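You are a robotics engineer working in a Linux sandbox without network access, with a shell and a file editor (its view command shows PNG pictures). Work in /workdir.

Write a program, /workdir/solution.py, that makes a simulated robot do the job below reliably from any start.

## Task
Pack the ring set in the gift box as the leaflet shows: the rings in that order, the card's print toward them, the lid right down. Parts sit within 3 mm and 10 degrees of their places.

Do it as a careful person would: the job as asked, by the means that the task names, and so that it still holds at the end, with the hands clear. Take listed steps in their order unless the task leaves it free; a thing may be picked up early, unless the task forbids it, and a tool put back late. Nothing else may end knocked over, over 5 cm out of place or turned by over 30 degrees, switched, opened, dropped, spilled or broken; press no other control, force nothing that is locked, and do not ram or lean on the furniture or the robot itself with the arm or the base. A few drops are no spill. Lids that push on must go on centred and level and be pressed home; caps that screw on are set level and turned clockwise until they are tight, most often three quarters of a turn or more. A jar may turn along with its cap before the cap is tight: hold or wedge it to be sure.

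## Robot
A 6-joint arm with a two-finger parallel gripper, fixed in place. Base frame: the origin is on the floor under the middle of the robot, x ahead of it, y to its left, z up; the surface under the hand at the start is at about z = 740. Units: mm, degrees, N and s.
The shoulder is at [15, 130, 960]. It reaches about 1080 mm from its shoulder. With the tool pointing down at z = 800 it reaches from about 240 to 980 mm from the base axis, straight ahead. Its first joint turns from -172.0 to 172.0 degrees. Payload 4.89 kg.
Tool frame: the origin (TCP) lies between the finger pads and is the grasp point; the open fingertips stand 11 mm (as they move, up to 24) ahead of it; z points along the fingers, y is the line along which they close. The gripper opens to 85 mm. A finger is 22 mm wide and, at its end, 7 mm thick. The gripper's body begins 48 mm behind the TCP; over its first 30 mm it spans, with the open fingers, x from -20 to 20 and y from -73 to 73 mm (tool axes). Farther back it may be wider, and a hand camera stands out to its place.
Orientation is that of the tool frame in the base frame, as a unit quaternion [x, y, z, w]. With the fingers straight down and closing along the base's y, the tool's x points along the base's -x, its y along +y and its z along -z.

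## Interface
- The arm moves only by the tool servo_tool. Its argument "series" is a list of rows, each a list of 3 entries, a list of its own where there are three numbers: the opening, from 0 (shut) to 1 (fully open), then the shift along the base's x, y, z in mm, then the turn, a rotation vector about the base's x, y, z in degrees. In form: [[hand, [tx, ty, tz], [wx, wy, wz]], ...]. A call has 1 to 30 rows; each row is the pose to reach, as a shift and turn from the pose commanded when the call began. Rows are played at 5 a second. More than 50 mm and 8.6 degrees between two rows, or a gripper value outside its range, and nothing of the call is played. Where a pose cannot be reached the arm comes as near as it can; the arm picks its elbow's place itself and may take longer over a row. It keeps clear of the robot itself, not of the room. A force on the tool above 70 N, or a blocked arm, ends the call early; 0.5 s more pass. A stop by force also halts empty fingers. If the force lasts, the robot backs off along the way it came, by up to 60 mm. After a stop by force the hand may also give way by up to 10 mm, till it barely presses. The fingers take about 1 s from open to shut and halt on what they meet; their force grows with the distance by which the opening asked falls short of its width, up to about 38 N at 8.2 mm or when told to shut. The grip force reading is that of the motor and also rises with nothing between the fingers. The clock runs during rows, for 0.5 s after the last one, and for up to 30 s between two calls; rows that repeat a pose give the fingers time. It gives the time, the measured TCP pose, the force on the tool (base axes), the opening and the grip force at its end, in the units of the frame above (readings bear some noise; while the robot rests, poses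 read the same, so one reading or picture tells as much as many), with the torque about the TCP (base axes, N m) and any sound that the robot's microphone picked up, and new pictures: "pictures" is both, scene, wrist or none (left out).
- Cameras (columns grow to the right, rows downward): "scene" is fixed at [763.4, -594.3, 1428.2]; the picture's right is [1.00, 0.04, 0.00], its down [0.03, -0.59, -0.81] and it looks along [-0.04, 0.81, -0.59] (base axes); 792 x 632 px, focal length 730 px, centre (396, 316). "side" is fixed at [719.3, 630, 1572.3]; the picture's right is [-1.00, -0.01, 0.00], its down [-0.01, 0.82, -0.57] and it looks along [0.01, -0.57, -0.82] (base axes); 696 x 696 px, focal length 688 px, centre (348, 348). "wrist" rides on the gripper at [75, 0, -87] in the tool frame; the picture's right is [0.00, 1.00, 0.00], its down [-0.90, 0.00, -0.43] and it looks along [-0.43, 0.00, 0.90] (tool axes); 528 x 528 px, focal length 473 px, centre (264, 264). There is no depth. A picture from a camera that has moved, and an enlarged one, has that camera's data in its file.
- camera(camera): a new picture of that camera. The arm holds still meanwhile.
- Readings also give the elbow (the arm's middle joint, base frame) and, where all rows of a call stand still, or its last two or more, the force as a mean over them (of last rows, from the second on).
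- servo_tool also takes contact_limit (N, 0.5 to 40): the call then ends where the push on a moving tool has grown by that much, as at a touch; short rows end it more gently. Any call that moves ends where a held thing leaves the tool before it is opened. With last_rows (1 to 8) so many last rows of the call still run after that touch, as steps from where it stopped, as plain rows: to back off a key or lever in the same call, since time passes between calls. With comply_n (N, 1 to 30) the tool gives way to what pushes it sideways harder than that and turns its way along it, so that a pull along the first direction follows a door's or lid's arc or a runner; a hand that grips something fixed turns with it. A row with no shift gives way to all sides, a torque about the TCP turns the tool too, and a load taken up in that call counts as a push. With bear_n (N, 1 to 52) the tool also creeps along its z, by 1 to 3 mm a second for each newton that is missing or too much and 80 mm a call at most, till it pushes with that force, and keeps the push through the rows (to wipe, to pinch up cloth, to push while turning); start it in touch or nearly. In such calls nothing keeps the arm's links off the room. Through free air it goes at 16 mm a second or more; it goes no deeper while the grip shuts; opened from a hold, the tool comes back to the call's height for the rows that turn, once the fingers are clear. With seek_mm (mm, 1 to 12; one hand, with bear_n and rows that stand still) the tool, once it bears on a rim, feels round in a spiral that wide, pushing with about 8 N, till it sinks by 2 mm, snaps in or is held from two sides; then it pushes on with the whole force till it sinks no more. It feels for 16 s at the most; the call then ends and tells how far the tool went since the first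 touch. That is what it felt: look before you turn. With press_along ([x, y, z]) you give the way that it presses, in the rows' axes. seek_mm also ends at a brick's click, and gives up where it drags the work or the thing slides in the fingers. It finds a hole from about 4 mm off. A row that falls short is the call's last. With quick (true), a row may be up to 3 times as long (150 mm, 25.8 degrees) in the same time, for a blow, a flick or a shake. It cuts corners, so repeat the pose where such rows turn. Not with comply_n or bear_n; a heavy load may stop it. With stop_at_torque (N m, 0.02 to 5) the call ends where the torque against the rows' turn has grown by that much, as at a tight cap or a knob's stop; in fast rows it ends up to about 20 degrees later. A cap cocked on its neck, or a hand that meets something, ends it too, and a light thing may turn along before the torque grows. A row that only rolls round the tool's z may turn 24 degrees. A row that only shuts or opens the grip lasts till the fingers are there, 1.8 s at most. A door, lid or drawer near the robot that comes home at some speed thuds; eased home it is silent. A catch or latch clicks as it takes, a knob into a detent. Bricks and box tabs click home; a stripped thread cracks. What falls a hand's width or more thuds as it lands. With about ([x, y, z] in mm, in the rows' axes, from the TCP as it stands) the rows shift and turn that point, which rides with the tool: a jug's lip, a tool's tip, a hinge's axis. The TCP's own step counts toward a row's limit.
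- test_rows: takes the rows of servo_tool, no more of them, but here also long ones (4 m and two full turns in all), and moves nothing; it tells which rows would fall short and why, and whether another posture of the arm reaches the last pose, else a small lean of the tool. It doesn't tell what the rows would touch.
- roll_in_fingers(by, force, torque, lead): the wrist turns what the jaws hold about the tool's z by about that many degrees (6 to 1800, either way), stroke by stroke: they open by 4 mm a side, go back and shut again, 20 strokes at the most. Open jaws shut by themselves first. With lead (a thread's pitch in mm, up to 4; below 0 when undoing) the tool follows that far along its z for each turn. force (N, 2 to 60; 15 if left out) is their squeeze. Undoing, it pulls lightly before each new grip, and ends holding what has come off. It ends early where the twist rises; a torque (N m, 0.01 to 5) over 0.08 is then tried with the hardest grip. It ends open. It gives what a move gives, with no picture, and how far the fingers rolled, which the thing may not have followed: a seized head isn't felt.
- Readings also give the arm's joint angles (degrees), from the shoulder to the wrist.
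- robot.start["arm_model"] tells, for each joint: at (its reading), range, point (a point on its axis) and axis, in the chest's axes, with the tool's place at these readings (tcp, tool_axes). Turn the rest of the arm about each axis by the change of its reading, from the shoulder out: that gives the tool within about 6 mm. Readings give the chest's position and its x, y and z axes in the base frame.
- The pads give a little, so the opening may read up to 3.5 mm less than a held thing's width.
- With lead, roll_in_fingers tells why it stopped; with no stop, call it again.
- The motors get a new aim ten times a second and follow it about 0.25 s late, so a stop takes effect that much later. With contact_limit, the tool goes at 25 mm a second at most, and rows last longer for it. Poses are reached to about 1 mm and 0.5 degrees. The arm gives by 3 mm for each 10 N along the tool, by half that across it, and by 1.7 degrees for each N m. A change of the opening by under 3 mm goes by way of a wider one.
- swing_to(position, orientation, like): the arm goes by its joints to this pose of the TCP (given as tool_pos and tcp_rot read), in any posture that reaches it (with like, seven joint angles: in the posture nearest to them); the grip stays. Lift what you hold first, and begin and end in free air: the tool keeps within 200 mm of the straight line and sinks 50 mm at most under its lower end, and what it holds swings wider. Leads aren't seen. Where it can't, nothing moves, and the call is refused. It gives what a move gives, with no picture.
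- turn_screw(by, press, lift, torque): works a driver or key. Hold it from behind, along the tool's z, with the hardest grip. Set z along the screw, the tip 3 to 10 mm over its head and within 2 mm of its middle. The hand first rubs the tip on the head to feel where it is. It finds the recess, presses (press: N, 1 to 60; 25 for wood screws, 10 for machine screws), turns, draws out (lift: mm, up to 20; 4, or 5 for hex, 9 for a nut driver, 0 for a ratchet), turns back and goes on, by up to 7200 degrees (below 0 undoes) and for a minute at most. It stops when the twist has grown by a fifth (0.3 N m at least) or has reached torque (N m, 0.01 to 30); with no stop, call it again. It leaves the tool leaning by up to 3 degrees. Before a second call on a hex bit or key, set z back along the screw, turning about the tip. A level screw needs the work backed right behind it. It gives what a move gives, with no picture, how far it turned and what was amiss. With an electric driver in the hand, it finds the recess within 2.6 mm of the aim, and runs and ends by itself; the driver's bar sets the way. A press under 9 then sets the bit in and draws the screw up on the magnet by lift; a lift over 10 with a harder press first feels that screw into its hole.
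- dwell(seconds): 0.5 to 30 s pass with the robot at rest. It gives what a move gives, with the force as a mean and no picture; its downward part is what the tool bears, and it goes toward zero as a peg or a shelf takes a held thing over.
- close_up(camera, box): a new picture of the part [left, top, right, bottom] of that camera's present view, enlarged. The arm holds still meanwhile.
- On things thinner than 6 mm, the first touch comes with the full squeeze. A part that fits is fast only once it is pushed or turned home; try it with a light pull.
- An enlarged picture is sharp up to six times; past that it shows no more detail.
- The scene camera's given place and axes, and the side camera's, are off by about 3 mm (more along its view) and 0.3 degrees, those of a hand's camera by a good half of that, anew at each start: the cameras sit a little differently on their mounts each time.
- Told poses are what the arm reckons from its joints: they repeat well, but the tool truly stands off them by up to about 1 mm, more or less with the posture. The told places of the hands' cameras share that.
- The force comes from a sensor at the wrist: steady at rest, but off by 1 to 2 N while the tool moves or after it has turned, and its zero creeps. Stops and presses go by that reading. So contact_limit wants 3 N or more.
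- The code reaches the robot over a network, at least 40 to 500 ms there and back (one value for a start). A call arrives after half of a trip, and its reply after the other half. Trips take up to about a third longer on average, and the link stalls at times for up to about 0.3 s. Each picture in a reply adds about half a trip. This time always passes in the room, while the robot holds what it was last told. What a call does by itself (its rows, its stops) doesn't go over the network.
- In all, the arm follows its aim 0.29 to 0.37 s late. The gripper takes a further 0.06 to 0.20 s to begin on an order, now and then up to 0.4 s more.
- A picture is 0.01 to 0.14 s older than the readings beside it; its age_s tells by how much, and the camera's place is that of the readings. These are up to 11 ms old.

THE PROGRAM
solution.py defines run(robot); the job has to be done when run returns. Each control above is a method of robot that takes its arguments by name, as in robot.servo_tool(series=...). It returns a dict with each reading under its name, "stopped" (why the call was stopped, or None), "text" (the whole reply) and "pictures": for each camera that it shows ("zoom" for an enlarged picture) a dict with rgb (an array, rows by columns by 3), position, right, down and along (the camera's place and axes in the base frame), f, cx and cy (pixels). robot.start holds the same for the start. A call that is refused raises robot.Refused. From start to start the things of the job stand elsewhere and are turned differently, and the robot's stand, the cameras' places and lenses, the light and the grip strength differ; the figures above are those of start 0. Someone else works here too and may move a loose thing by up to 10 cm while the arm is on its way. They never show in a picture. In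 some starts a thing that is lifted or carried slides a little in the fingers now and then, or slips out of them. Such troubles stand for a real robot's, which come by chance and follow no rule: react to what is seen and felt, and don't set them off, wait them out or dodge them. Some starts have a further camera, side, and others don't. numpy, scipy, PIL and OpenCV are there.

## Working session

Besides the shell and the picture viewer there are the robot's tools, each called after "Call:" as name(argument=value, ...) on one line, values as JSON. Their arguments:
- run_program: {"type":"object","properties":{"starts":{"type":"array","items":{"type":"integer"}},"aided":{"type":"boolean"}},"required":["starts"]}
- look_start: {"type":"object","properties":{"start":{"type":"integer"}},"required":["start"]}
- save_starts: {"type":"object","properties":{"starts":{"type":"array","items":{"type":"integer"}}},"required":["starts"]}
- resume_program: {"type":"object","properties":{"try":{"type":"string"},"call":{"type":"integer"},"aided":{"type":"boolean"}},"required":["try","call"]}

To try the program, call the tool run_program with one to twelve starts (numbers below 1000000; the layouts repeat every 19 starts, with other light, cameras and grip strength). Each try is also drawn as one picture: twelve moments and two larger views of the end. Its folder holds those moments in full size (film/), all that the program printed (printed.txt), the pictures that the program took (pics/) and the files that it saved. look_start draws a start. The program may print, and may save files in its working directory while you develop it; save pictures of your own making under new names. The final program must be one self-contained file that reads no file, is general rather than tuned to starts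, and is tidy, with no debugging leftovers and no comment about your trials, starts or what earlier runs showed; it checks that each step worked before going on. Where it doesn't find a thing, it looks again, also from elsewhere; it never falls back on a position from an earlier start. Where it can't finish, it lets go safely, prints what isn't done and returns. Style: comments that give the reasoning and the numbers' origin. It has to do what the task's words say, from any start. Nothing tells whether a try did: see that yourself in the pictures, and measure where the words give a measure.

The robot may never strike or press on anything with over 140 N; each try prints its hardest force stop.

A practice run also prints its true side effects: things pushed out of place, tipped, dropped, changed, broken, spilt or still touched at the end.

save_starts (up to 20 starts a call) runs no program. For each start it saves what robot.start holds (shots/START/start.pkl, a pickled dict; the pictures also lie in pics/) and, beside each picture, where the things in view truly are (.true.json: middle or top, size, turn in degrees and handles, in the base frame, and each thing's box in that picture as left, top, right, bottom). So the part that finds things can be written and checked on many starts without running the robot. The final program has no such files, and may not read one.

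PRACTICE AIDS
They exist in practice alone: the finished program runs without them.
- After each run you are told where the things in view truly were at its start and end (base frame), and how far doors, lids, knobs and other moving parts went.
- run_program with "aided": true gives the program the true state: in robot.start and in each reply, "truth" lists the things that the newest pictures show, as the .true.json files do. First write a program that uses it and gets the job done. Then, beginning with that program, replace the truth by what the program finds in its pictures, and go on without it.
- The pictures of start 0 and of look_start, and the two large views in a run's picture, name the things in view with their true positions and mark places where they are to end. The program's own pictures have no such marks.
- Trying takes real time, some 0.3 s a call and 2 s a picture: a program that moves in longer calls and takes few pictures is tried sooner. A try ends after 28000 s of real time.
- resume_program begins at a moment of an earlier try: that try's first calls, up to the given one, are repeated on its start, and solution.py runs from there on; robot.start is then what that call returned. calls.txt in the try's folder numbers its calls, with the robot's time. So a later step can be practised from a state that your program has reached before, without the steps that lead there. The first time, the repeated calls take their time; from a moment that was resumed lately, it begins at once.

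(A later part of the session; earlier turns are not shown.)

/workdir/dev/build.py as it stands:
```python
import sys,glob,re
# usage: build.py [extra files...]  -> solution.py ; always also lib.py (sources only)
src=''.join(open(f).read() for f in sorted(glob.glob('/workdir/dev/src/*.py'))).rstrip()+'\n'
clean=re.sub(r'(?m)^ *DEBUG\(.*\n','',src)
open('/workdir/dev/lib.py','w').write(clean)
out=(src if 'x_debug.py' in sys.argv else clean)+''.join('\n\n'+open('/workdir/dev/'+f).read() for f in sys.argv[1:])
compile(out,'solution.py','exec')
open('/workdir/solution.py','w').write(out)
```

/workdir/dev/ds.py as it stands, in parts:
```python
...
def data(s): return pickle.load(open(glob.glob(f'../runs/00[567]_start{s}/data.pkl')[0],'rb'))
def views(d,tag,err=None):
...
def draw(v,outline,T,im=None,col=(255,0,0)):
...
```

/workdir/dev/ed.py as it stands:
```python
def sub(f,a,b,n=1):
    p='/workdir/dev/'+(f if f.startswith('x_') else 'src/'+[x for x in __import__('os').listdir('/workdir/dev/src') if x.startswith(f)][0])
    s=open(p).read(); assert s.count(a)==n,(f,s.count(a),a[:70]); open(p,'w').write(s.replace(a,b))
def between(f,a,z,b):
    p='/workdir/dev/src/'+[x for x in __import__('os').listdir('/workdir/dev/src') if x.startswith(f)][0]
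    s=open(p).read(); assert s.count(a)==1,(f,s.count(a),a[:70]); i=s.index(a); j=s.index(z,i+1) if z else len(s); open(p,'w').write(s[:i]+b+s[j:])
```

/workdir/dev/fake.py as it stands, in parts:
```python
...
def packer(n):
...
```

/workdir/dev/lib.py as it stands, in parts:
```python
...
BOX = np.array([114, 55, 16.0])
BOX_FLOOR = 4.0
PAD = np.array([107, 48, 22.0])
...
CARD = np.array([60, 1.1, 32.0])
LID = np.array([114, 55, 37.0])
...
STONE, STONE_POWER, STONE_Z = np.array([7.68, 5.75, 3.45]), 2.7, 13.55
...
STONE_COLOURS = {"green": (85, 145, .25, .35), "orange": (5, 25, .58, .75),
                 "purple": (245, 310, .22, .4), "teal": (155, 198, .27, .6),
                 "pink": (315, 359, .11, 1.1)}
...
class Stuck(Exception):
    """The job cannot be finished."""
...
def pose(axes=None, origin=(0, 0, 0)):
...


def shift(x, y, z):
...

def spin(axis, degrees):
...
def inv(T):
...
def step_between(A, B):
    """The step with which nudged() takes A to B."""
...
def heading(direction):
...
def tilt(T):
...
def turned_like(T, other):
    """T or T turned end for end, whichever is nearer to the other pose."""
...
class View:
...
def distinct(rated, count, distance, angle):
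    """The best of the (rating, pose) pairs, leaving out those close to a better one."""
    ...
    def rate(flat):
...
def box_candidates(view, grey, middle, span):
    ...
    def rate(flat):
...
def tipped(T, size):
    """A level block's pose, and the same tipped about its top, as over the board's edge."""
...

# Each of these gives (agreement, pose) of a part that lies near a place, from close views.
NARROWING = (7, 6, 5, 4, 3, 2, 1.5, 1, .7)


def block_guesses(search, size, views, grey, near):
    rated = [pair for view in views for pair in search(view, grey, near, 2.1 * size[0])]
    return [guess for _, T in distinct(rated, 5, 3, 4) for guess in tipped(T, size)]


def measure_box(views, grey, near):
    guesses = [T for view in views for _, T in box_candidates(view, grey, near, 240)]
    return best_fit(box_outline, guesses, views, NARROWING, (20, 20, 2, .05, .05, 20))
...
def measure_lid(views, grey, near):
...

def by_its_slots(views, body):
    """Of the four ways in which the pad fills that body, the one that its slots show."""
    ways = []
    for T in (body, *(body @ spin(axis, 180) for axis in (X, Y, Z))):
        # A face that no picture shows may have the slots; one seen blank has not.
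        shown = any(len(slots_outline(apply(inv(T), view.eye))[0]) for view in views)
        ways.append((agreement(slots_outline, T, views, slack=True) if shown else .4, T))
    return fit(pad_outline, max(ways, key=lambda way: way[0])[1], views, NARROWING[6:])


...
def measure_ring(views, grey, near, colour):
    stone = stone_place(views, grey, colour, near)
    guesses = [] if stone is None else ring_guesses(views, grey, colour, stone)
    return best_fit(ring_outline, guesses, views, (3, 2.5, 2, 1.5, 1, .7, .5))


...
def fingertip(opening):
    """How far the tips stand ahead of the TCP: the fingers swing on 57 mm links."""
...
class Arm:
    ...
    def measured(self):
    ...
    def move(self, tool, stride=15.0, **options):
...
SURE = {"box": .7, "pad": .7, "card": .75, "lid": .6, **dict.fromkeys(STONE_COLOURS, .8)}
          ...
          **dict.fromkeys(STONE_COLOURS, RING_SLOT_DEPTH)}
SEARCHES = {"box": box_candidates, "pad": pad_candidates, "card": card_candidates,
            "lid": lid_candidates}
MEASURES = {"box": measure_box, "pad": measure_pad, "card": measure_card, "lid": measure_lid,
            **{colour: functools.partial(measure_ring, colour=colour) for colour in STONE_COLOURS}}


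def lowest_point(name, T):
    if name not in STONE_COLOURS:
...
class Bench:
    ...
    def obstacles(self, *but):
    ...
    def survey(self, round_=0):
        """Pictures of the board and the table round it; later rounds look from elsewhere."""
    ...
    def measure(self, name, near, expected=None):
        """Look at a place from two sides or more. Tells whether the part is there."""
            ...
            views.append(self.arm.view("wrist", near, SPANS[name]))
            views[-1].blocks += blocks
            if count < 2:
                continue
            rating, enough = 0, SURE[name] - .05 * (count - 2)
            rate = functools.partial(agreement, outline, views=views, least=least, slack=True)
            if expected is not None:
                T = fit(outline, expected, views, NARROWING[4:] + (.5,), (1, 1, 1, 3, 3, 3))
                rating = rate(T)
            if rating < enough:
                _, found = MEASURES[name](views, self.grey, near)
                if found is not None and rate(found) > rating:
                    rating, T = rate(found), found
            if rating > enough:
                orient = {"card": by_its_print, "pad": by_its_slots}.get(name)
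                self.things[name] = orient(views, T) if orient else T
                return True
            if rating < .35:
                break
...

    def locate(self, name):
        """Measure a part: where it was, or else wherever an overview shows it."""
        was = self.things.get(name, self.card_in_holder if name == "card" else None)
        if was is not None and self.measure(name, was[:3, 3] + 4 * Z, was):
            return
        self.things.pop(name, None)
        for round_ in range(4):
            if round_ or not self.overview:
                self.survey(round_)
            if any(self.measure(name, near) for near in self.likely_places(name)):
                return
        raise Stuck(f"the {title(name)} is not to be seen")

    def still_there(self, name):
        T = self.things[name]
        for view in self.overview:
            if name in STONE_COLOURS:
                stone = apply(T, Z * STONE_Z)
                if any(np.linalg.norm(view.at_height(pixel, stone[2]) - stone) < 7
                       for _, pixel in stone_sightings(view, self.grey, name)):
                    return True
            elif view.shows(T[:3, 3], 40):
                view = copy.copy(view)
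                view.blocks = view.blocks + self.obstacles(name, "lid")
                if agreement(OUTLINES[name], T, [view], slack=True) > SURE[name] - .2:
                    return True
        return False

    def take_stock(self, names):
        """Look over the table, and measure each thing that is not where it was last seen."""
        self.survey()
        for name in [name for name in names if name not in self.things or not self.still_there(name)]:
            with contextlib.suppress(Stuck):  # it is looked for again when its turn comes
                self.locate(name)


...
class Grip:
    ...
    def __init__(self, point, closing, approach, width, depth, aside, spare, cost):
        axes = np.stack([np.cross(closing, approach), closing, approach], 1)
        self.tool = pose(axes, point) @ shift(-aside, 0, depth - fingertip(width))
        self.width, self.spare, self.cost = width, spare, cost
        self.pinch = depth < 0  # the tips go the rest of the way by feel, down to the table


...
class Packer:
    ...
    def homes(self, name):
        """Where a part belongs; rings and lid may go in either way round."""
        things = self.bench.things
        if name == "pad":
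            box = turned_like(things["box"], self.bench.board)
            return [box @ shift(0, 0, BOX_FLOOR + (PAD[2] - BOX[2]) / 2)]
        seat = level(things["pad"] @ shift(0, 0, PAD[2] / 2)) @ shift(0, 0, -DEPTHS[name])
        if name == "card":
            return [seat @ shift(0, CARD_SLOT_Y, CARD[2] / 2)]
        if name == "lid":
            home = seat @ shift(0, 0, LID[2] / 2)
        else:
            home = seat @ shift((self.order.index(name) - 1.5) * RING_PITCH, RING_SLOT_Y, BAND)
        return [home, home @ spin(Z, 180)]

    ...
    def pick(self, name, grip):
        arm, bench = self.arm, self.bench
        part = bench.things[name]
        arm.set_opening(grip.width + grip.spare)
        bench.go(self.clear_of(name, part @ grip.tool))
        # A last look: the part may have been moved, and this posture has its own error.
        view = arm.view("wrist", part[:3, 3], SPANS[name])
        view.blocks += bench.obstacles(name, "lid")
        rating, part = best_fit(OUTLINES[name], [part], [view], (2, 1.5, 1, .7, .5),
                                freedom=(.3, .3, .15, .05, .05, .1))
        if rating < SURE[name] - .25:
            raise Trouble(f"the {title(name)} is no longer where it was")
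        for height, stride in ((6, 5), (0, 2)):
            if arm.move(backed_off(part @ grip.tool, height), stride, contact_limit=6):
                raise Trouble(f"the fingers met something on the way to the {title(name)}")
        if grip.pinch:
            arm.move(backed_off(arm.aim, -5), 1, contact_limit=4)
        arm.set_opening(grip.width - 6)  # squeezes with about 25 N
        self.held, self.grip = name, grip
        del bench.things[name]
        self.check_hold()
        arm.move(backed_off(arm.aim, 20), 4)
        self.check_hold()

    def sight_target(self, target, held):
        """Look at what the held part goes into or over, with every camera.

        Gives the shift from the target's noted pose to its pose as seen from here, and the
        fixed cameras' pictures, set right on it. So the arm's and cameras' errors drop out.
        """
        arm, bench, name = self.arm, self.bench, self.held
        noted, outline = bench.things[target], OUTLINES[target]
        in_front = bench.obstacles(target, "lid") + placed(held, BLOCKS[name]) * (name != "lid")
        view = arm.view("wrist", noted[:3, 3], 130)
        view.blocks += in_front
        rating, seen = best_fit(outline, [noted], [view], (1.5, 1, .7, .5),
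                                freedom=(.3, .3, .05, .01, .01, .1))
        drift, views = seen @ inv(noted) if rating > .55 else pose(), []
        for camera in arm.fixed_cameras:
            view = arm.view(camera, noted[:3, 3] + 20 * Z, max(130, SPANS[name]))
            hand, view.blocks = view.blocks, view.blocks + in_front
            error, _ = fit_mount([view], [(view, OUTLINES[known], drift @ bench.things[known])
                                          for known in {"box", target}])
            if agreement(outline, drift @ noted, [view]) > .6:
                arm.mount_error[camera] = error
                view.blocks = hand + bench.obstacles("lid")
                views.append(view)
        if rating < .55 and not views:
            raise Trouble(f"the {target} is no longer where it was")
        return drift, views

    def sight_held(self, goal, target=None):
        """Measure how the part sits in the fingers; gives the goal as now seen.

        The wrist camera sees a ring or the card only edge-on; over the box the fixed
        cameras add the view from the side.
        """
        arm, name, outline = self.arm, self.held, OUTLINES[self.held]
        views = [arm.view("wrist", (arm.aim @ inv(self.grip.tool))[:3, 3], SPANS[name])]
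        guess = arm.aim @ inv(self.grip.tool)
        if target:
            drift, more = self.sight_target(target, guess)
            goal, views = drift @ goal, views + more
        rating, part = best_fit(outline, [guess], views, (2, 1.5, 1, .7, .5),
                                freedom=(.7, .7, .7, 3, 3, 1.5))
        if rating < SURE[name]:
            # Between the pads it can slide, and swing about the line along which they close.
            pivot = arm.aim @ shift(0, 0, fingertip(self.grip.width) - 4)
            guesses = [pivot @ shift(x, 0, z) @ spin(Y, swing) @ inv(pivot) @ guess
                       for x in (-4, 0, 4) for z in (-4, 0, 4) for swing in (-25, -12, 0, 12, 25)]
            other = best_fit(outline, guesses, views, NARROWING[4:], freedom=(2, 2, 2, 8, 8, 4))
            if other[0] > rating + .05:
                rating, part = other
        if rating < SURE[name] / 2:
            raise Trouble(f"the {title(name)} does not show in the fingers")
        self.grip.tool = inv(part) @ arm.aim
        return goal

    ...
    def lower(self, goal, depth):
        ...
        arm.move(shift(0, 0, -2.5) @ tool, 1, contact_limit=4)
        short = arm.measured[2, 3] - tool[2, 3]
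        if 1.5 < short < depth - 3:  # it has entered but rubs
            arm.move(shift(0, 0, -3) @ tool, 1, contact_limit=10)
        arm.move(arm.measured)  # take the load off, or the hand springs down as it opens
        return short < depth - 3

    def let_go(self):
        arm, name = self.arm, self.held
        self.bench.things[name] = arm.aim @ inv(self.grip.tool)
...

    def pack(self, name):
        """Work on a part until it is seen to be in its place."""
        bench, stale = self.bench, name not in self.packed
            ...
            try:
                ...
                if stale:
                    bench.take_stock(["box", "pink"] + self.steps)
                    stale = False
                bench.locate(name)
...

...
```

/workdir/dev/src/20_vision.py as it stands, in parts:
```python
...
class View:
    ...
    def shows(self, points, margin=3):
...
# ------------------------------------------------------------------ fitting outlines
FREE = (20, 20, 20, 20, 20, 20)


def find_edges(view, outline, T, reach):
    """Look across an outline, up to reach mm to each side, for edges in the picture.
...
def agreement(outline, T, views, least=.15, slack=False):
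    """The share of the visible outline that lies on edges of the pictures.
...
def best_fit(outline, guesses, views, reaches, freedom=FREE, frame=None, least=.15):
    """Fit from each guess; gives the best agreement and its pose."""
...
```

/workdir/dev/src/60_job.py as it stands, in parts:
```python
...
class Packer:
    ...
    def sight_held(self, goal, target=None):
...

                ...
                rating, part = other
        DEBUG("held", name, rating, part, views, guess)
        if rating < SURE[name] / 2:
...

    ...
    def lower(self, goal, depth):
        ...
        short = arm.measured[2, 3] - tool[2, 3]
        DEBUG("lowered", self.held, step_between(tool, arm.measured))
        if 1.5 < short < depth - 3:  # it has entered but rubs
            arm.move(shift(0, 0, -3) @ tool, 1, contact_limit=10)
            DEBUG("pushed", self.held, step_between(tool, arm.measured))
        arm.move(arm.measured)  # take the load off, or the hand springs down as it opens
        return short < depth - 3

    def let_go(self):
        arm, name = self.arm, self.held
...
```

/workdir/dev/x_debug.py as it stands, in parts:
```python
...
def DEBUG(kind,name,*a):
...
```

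```bash
cd /workdir/dev && cat > e_tmp.py <<'EOF'
from ed import *
sub('60','''        self.tool = pose(axes, point) @ shift(-aside, 0, depth - fingertip(width))
''','''        self.planned = pose(axes, point) @ shift(-aside, 0, depth - fingertip(width))
        self.tool = self.planned  # until it is measured in the fingers
''')
between('60','''        rating, part = best_fit(outline, [guess], views, (2, 1.5, 1, .7, .5),
                                freedom=(.7, .7, .7, 3, 3, 1.5))''','''        DEBUG("held"''','''        # A domed stone can tip between the pads; any part can slide and swing along them.
        pads = arm.aim @ shift(0, 0, fingertip(self.grip.width) - 4.5)
        tips = [spin(X, a) for a in (range(-12, 13, 3) if name in STONE_COLOURS else [0])]
        slides = [shift(x, 0, z) @ spin(Y, swing)
                  for x in (-4, 0, 4) for z in (-4, 0, 4) for swing in (-25, -12, 0, 12, 25)]
        tight, loose = (.7, .2, .7, 4, 3, 1.5), (2, .2, 2, 4, 8, 3)
        rating, part = best_fit(outline, [guess], views, CLOSE, tight, pads)
        around = arm.aim @ inv(self.grip.planned)
        for moves, reaches, freedom in ((tips, CLOSE, tight), (slides, NARROWING[4:], loose),
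                                        (tips, CLOSE, tight)):
            guesses = [pads @ move @ inv(pads) @ around for move in moves]
            _, other = best_fit(outline, guesses, views, reaches, freedom, pads)
            other = best_fit(outline, [other], views, CLOSE, tight, pads)
            if other[0] > rating + .04:
                rating, part = other
            if rating > SURE[name] - .1:
                break
            around = part if moves is slides else around
''')
sub('60','''[view], (2, 1.5, 1, .7, .5),
                                freedom=(.3, .3, .15, .05, .05, .1))''','''[view], CLOSE, (.3, .3, .15, .05, .05, .1))''')
sub('60','''[view], (1.5, 1, .7, .5),
                                freedom=(.3, .3, .05, .01, .01, .1))''','''[view], CLOSE[1:], (.3, .3, .05, .01, .01, .1))''')
sub('30','''# Each of these gives (agreement, pose) of a part that lies near a place, from close views.
NARROWING = (7, 6, 5, 4, 3, 2, 1.5, 1, .7)


def block_guesses(search, size, views, grey, near):
    rated = [pair for view in views for pair in search(view, grey, near, 2.1 * size[0])]
    return [guess for _, T in distinct(rated, 5, 3, 4) for guess in tipped(T, size)]


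''','''def block_guesses(search, size, views, grey, near):
    rated = [pair for view in views for pair in search(view, grey, near, 2.1 * size[0])]
    return [guess for _, T in distinct(rated, 5, 3, 4) for guess in tipped(T, size)]


# Each of these gives (agreement, pose) of a part that lies near a place, from close views.
''')
sub('20','''FREE = (20, 20, 20, 20, 20, 20)
''','''FREE = (20, 20, 20, 20, 20, 20)
# How far edges are looked for, step by step, from a rough guess and from a close one.
NARROWING, CLOSE = (7, 6, 5, 4, 3, 2, 1.5, 1, .7), (2, 1.5, 1, .7, .5)
''')
sub('60','''        short = arm.measured[2, 3] - tool[2, 3]
        DEBUG("lowered", self.held, step_between(tool, arm.measured))
        if 1.5 < short < depth - 3:  # it has entered but rubs
            arm.move(shift(0, 0, -3) @ tool, 1, contact_limit=10)
            DEBUG("pushed", self.held, step_between(tool, arm.measured))
        arm.move(arm.measured)  # take the load off, or the hand springs down as it opens
        return short < depth - 3
''','''        DEBUG("lowered", self.held, step_between(tool, arm.measured))
        if 1.5 < (arm.measured - tool)[2, 3] < depth - 4:  # it has entered but rubs
            arm.move(shift(0, 0, -3) @ tool, 1, contact_limit=10)
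            DEBUG("pushed", self.held, step_between(tool, arm.measured))
        short = (arm.measured - tool)[2, 3]
        arm.move(arm.measured)  # take the load off, or the hand springs down as it opens
        return short < depth / 3
''')
sub('50','''                rating = rate(T)
                DEBUG("expect", name, rating, T, views, expected)
''','''                rating = rate(T) + .08  # what is expected needs less proof
                DEBUG("expect", name, rating - .08, T, views, expected)
''')
EOF
python3 e_tmp.py; python3 build.py x_debug.py
cat > l1.py <<'EOF'
from fake import *
for s in (map(int,sys.argv[1:]) if sys.argv[1:] else range(19,38)):
    d=data(s); S=views(d,'survey',CAL[s]); p=packer(s-19); b=p.bench; TR=d['pics'][-1]['truth']
    V=views(d,'clear lid',CAL[s]); k='clear lid'; t0=time.time()
    r,T=measure_lid(V,b.grey,np.array(TR[k]['centre']))
    cs=[]
    for v in S:
        v=copy.copy(v); v.blocks=v.blocks+b.obstacles('card','lid')
        if v.shows(b.things['card'][:3,3],40): cs.append(round(agreement(card_outline,b.things['card'],[v],slack=True),2))
    print(s,round(r,2),(T[:3,3]-TR[k]['centre']),round(heading(T[:3,0])-TR[k]['yaw']),round(tilt(T)),TR[k]['tilt'],'%.1fs'%(time.time()-t0),'card',cs,flush=True)
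EOF
python3 l1.py
```

```text
19 0.86 [-0.23 -0.66  0.07] 0 10 10 1.2s card [np.float64(0.53), np.float64(0.75)]
20 0.87 [ 0.14 -0.02  0.45] 180 10 10 1.3s card [np.float64(0.24), np.float64(0.26)]
21 0.83 [ 0.22 -0.29  0.38] 0 1 0 1.4s card [np.float64(0.33), np.float64(0.5)]
22 0.85 [ 0.1  -0.86  0.57] 181 0 0 1.4s card [np.float64(0.45), np.float64(0.54)]
23 0.86 [ 0.45 -0.93  0.62] 180 0 0 1.3s card [np.float64(0.56), np.float64(0.49)]
24 0.91 [ 1.25  1.28 -0.32] 0 11 11 1.4s card [np.float64(0.29), np.float64(0.65)]
25 0.88 [ 0.17 -1.62 -1.22] 0 10 10 1.3s card [np.float64(0.55), np.float64(0.73)]
26 0.78 [-0.01 -0.04  0.01] 0 1 0 1.3s card [np.float64(0.08), np.float64(0.3)]
27 0.83 [ 0.54 -0.4   0.65] 181 0 0 1.3s card [np.float64(0.56), np.float64(0.69)]
28 0.86 [-0.71 -1.23  0.57] 0 0 0 1.3s card [np.float64(0.37), np.float64(0.78)]
29 0.88 [ 0.07  0.61 -0.18] 1 10 11 1.2s card [np.float64(0.27), np.float64(0.22)]
30 0.84 [-0.89 -0.78  0.74] 0 0 0 1.2s card [np.float64(0.53), np.float64(0.88)]
31 0.9 [-0.06  1.58 -0.49] 180 9 9 1.3s card [np.float64(0.67), np.float64(0.2)]
32 0.75 [0.35 1.09 0.02] 180 0 0 1.3s card [np.float64(0.39), np.float64(0.4)]
33 0.64 [-5.17 -2.42  0.68] 179 13 13 1.3s card [np.float64(0.44), np.float64(0.27)]
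34 0.88 [0.7  0.48 0.77] 0 0 0 1.4s card [np.float64(0.21), np.float64(0.12)]
35 0.75 [-0.11  0.44  0.3 ] 180 0 0 1.4s card [np.float64(0.5), np.float64(0.33)]
36 0.9 [ 1.03 -0.28  0.58] 180 0 0 1.4s card [np.float64(0.56), np.float64(0.32)]
37 0.92 [-0.07  0.83 -0.31] 180 10 10 1.4s card [np.float64(0.49), np.float64(0.67)]
```

```bash
cd /workdir/dev && cat > l2.py <<'EOF'
from fake import *
s=33
d=data(s); p=packer(s-19); b=p.bench; TR=d['pics'][-1]['truth']; k='clear lid'
V=views(d,'clear lid',CAL[s]); c=np.array(TR[k]['centre']); print(TR[k],len(V))
G=block_guesses(lid_candidates,LID,V,b.grey,c)
for g in G:
    r,T=best_fit(lid_outline,[g],V,NARROWING[1:],least=.5)
    print(g[:3,3]-c,round(heading(g[:3,0])),round(tilt(g)),'->',round(r,2),T[:3,3]-c,round(heading(T[:3,0])),round(tilt(T)))
r,T=measure_lid(V,b.grey,c)
cv2.imwrite('/tmp/m.png',np.hstack([draw(v,lid_outline,T) for v in V])[...,::-1])
EOF
python3 l2.py
```

```text
{'name': 'clear lid', 'centre': [983.0, -159.0, 769.0], 'size': [114.0, 55.0, 37.0], 'yaw': -152.0, 'tilt': 13, 'foot_top_z': [740.0, 798.0]} 2
[-8.31 -7.26 -0.5 ] 27 0 -> 0.48 [-3.31 -2.3  -2.67] 27 6
[-9.91 -4.12 -0.16] 27 11 -> 0.64 [-5.17 -2.42  0.68] 27 13
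[ -6.71 -10.41  -0.16] 27 11 -> 0.2 [-5.97 -8.48 -2.13] 25 18
[-11.45  -8.87  -0.16] 27 11 -> 0.38 [-15.19  -9.15  -1.49] 26 7
[-5.16 -5.66 -0.16] 27 11 -> 0.32 [-2.47 -3.5  -2.32] 27 4
[-2.52  6.97 -0.5 ] 30 0 -> 0.3 [-0.82  2.71 -2.92] 28 10
[-4.29 10.03 -0.16] 30 11 -> 0.51 [-3.25  6.04  1.18] 27 13
[-0.76  3.91 -0.16] 30 11 -> 0.32 [ 0.01  2.47 -0.22] 30 13
[-5.58  5.21 -0.16] 30 11 -> 0.27 [-0.42  1.29 -3.49] 28 11
[ 0.53  8.74 -0.16] 30 11 -> 0.13 [-0.25  4.13 -0.92] 29 7
[-26.23 -19.01   8.5 ] 24 90 -> 0.23 [-26.92 -18.29  11.08] 24 88
[-28.37 -14.22   9.01] 24 101 -> 0.24 [-31.63 -12.58  14.59] 24 113
[-24.1  -23.81   9.01] 24 79 -> 0.4 [-31.56 -29.21  23.64] 27 92
[-31.03 -21.15   9.01] 24 90 -> 0.21 [-36.7  -23.27  12.03] 24 91
[-21.44 -16.88   9.01] 24 90 -> 0.24 [-20.91 -15.57  10.39] 24 87
[-4.71 15.49  8.5 ] 36 90 -> 0.16 [-4.41 13.72  9.37] 34 93
[-7.79 19.74  9.01] 36 101 -> 0.14 [-4.86 15.18  6.92] 34 100
[-1.62 11.25  9.01] 36 79 -> 0.19 [-1.07  8.16  7.41] 35 83
[-8.95 12.41  9.01] 36 90 -> 0.1 [-6.59 12.11  7.25] 35 96
[-0.46 18.58  9.01] 36 90 -> 0.18 [-3.79 19.09 12.32] 42 89
[-27.8   26.58   8.5 ] 27 90 -> 0.18 [-29.17  29.87   7.59] 28 98
[-30.18  31.25   9.01] 27 101 -> 0.31 [-29.32  32.1    9.18] 27 106
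[-25.41  21.9    9.01] 27 79 -> 0.14 [-24.47  20.97   7.56] 35 67
[-32.47  24.2    9.01] 27 90 -> 0.17 [-33.93  25.48   7.27] 27 92
[-23.12  28.96   9.01] 27 90 -> 0.06 [-20.63  26.73   3.8 ] 37 85
```

View /tmp/m.png

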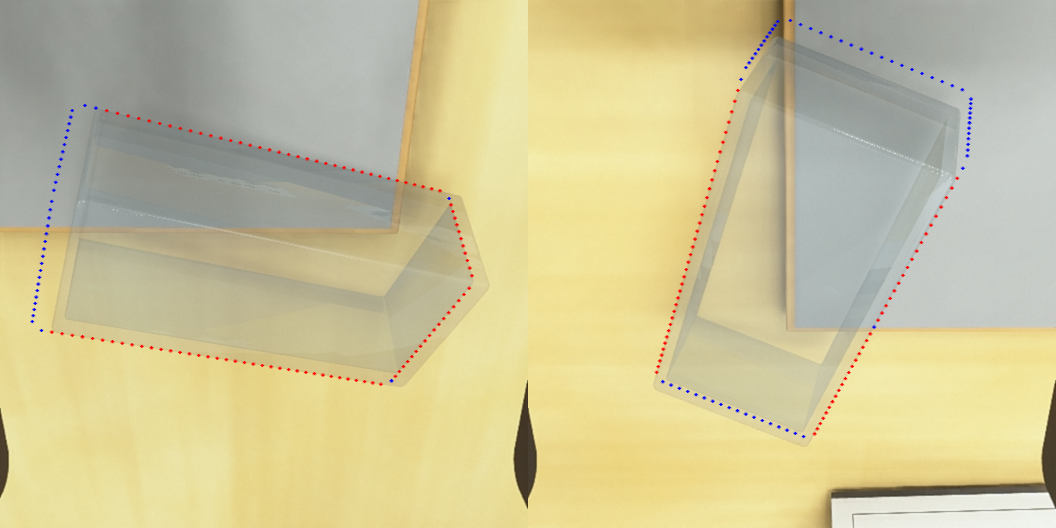

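```bash
cd /workdir/dev && cat > e_tmp.py <<'EOF'
from ed import *
between('30','def block_guesses(','def by_its_slots','''def polished(outline, guesses, views, reaches, hops, least=.15):
    """The best fit; as it may have caught on a neighbouring edge, it is tried with hops."""
    rating, T = best_fit(outline, guesses, views, reaches, least=least)
    while T is not None:
        other = best_fit(outline, [T @ hop for hop in hops], views, reaches[-5:], least=least)
        if other[0] < rating + .02:
            break
        rating, T = other
    return rating, T


# Each measure_ function gives (agreement, pose) of a part near a place, from close views.
def measure_block(search, size, outline, views, grey, near):
    rated = [pair for view in views for pair in search(view, grey, near, 2.1 * size[0])]
    guesses = [guess for _, T in distinct(rated, 5, 3, 4) for guess in tipped(T, size)]
    hops = [shift(*way * axis) for way in (-5, 5) for axis in (X, Y, Z)]
    return polished(outline, guesses, views, NARROWING, hops, .6)


def measure_box(views, grey, near):
    guesses = [T for view in views for _, T in box_candidates(view, grey, near, 240)]
    return best_fit(box_outline, guesses, views, NARROWING, (20, 20, 2, .05, .05, 20))


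''')
sub('30','''    return best_fit(ring_outline, guesses, views, (3, 2.5, 2, 1.5, 1, .7, .5))''','''    hops = [shift(0, 0, STONE_Z) @ spin(axis, way) @ shift(0, 0, -STONE_Z)
            for way in (-12, -6, 6, 12) for axis in (X, Y, Z)]
    return polished(ring_outline, guesses, views, (3, 2.5) + CLOSE, hops)''')
sub('50','''MEASURES = {"box": measure_box, "pad": measure_pad, "card": measure_card, "lid": measure_lid,
''','''MEASURES = {"box": measure_box,
            "pad": functools.partial(measure_block, pad_candidates, PAD, pad_body_outline),
            "card": functools.partial(measure_block, card_candidates, CARD, card_outline),
            "lid": functools.partial(measure_block, lid_candidates, LID, lid_outline),
''')
sub('50','''> SURE[name] - .2:
                    return True''','''> SURE[name] / 2:
                    return True''')
between('50','    def locate(self, name):','        self.things.pop(name, None)','''    def locate(self, name, hint=None):
        """Measure a part: where it was, or at the hint, or wherever an overview shows it."""
        was = self.things.get(name, self.card_in_holder if name == "card" else None)
        for _, T in distinct([(0, T) for T in (was, hint) if T is not None], 2, 2, 5):
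            if self.measure(name, T[:3, 3] + 4 * Z, T):
                return
''')
EOF
python3 e_tmp.py; python3 build.py x_debug.py; sed -i 's/measure_lid(/MEASURES["lid"](/' l1.py; rm things.pkl; python3 fake.py
```

```text
19 pad 0.93 [ 0.25 -0.34 -0.27] 0 0 0
19 lid 0.86 [-0.24 -0.66  0.07] 0 10 10
20 pad 0.9 [0.35 0.09 0.62] 0 21 21
20 lid 0.87 [ 0.14 -0.02  0.45] 180 10 10
21 pad 0.94 [ 0.63 -0.45 -0.82] 0 0 0
21 lid 0.83 [ 0.22 -0.29  0.38] 0 1 0
22 pad 0.89 [-0.32 -0.29  0.24] 0 0 0
22 lid 0.85 [ 0.11 -0.86  0.57] 181 0 0
23 pad 0.93 [ 1.49 -0.03  0.05] 0 7 7
23 lid 0.85 [ 0.45 -0.94  0.63] 180 0 0
24 pad 0.95 [ 0.33  0.77 -0.62] 0 11 11
24 lid 0.91 [ 1.25  1.28 -0.32] 0 11 11
25 pad 0.89 [-0.18 -0.78 -1.05] 1 0 0
25 lid 0.89 [ 0.18 -1.62 -1.26] 0 10 10
26 pad 0.93 [ 0.46  0.56 -0.73] 0 0 0
26 lid 0.78 [-0.01 -0.04  0.01] 0 1 0
27 pad 0.96 [ 0.5  -0.18 -0.24] 1 1 0
27 lid 0.84 [ 0.5  -0.38  0.71] 181 0 0
28 pad 0.97 [-0.61 -0.99  0.15] 0 12 12
28 lid 0.86 [-0.71 -1.23  0.57] 0 0 0
29 pad 0.98 [ 0.68  0.86 -0.31] 1 1 0
29 lid 0.89 [ 0.04  0.57 -0.07] 1 11 11
30 pad 0.97 [-0.57 -0.52 -0.18] 0 0 0
30 lid 0.84 [-0.89 -0.78  0.74] 0 0 0
31 pad 0.97 [-0.58  1.07 -1.34] 0 0 0
31 lid 0.9 [-0.04  1.57 -0.48] 180 9 9
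32 pad 0.9 [-0.32  0.72 -0.97] 0 10 10
32 lid 0.75 [0.36 1.09 0.02] 180 0 0
33 pad 0.95 [-0.48 -0.06 -0.04] -1 0 0
33 lid 0.96 [-0.39  0.01  0.09] 179 13 13
34 pad 0.85 [ 1.18  0.11 -0.23] 0 1 0
34 lid 0.88 [0.7  0.47 0.77] 0 0 0
35 pad 0.89 [ 0.39  0.8  -0.06] 0 9 9
35 lid 0.75 [-0.11  0.44  0.31] 180 0 0
36 pad 1.0 [ 0.79 -0.66 -0.3 ] 0 1 0
36 lid 0.9 [ 1.03 -0.28  0.58] 180 0 0
37 pad 0.91 [ 0.71  0.57 -0.58] 0 12 12
37 lid 0.92 [-0.07  0.83 -0.31] 180 10 10
```

```bash
cd /workdir/dev && cat > e_tmp.py <<'EOF'
from ed import *
between('50','''
    def take_stock(self, names):''',None,'''

''')
sub('60','''    def pack(self, name):
        """Work on a part until it is seen to be in its place."""''','''    def take_stock(self):
        """Look over the table, and measure each thing that is not where it was last seen."""
        bench = self.bench
        bench.survey()
        for name in [name for name in ("pad", "box", *STONE_COLOURS, "card", "lid")
                     if name not in bench.things or not bench.still_there(name)]:
            DEBUG("stock", name)
            with contextlib.suppress(Stuck):  # it is looked for again when it is needed
                bench.locate(name, self.moved_along(name))
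        for name in {"box", "pad"} - set(bench.things):
            raise Stuck(f"the {name} is not to be seen")

    def moved_along(self, name):
        """Where a part is if the box has been moved with all that is packed in it."""
        if not self.packed or name == "pad" or "pad" not in self.bench.things:
            return None
        if name == "box":
            return self.bench.things["pad"] @ inv(PAD_IN_BOX)
        return self.homes(name)[0] if name in self.packed else None

    def pack(self, name):
        """Work on a part until it is seen to be in its place."""''')
sub('60','''                    bench.take_stock(["box", "pink"] + self.steps)
''','''                    self.take_stock()
''')
sub('60','''            box = turned_like(things["box"], self.bench.board)
            return [box @ shift(0, 0, BOX_FLOOR + (PAD[2] - BOX[2]) / 2)]
''','''            return [turned_like(things["box"], self.bench.board) @ PAD_IN_BOX]
''')
sub('50','''SEARCHES = {''','''PAD_IN_BOX = shift(0, 0, BOX_FLOOR + (PAD[2] - BOX[2]) / 2)
SEARCHES = {''')
EOF
python3 e_tmp.py; python3 build.py x_debug.py; sed -i 's/CAP=650/CAP=800/' x_debug.py; python3 build.py x_debug.py
```

```text
(no output)
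```

Call:
run_program(starts=[0], aided=true)

```text
start 0: the program ran to its end; ended at 1018 s after 454 calls; force stops 0; side effects: none; picture: runs/013_start0/film.png
truly, at the start (base frame, mm): ring pad middle [663.0, 325.0, 763.0], turned -81.0 degrees; green stone ring middle [673.0, 59.0, 753.0], turned -134.0 degrees; orange stone ring middle [587.0, 220.0, 750.0], turned -40.0 degrees; purple stone ring middle [720.0, 178.0, 766.0], turned -86.0 degrees; teal stone ring middle [610.0, 149.0, 744.0], turned -40.0 degrees; care card middle [856.0, 8.0, 771.0], turned -45.0 degrees; clear lid middle [1015.0, -16.0, 768.0], turned 11.0 degrees; pink stone ring middle [662.0, 202.0, 772.0], turned -45.0 degrees
truly, at the end (base frame, mm): ring pad middle [833.0, 181.0, 767.0], turned -45.0 degrees; green stone ring middle [800.0, 203.0, 781.0], turned -45.0 degrees; orange stone ring middle [819.0, 186.0, 781.0], turned -45.0 degrees; purple stone ring middle [837.0, 167.0, 781.0], turned -45.0 degrees; teal stone ring middle [855.0, 150.0, 781.0], turned -45.0 degrees; care card middle [844.0, 193.0, 783.0], turned -45.0 degrees; clear lid middle [833.0, 181.0, 786.0], turned 135.0 degrees; blue gift box middle [832.0, 181.0, 760.0], turned -45.0 degrees; ring packing board middle [803.0, 153.0, 754.0], turned -45.0 degrees; pink stone ring middle [662.0, 202.0, 772.0], turned -45.0 degrees; ring set leaflet middle [988.0, 403.0, 873.0], turned -45.0 degrees
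lt 0.5 TRUE [836.0, 168.0, 781.0] -45.0 0 d [-0.11  0.13  0.02  0.02  0.49  0.56]
[398 894s] home purple [-0.15  0.23 -0.1   0.22  0.45  0.27] w 84.9 0.0 F [6.5, -2.1, 5.4]
[402 903s] expect teal #60 0.78/2 at [854.6 150.8 781.5] yaw 135.3 tilt 0.5 TRUE [854.0, 150.0, 781.0] -45.0 0 d [-0.34  0.1   0.12  0.16  0.06  0.16]
[402 903s] home teal [ 0.05 -0.14  0.33  0.27  0.42  0.32] w 84.9 0.1 F [4.1, -0.9, 3.0]
[407 913s] expect card #61 0.96/2 at [844.  194.  783.7] yaw -45.2 tilt 0.1 TRUE [844.0, 193.0, 783.0] -45.0 0 d [ 0.12  0.14  0.29 -0.08 -0.11  0.04]
[407 913s] home card [ 0.11  0.08  0.13 -0.07  0.04 -0.17] w 84.9 0.1 F [6.7, -2.6, 4.8]
[418 938s] expect lid #62 0.91/2 at [1015.4  -14.8  768.3] yaw 11.2 tilt 9.5 TRUE [1015.0, -16.0, 767.0] 11.0 10 d [ 0.06  0.22  0.18 -0.56  0.11 -0.04]
[418 938s] home lid [269.01 -10.07 -18.75   4.42   8.87  55.8 ] w 84.9 0.1 F [0.4, -1.9, 1.3]
[418 938s] plan lid 29 w 55.0 spare 16 cost 14 slants 16 20 goal [832.53 182.7  787.03]
   [422] NOTE stopped in row 15: the force on the tool changed by as much as was ask {}
[422 952s] pressed lid [ 1.   -2.93 23.12  0.42  0.09  0.29] w 0.0 27.9 F [0.1, -0.4, 0.4]
[426 958s] last lid #63 0.82/1 at [1015.3  -15.4  768.3] yaw 11.3 tilt 9.5 TRUE [1015.0, -16.0, 767.0] 11.0 10 d [-0.16 -0.54  0.04  0.   -0.    0.06]
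[429 966s] gripped lid w 55.2 22.7 F [-0.6, -0.6, -0.1]
[434 975s] target pad #64 0.74/1 at [832.5 182.6 767.5] yaw -45.1 tilt 0.3 TRUE [832.0, 182.0, 767.0] -45.0 0 d [ 0.08 -0.17  0.    0.   -0.   -0.01]
[435 975s] fixed scene 0.61 [-1.47 -0.31  1.88 -0.16 -0.18  0.04]
[436 975s] fixed side 0.98 [ 1.11  0.77 -3.52 -0.11  0.22  0.14]
[436 975s] held lid #65 0.74/3 at [832.4 182.9 824.3] yaw 135.3 tilt 0.7 TRUE [832.0, 182.0, 824.0] 135.0 1 d [ 0.14  0.07  0.22  0.57 -0.04  0.62]
[441 986s] settled 3 [ 0.33 -0.27  0.  ] w 55.2 21.6 F [-0.3, 0.0, -0.8]
   [442] NOTE stopped in row 17: the force on the tool changed by as much as was ask {}
[442 990s] lowered lid [ 0.43 -0.17  0.2  -0.08 -0.09  0.33] w 55.2 21.4 F [0.1, 0.2, 0.6]
   [448] NOTE stopped in row 19: the force on the tool changed by as much as was ask {}
[448 1005s] pressed lid [ 0.54 -0.01 11.54  0.1  -0.16 -0.17] w 0.0 28.0 F [0.3, 0.0, 2.0]
[454 1017s] expect lid #66 0.73/2 at [833.2 182.5 787. ] yaw 135.3 tilt 1.1 TRUE [833.0, 181.0, 786.0] 135.0 0 d [-0.11 -0.39 -0.21 -1.05  0.05  0.01]
[454 1017s] home lid [-0.65 -0.36 -0.03 -1.06  0.17  0.32] w 84.9 0.1 F [-3.5, 0.8, -1.6]
The lid is in its place.
```

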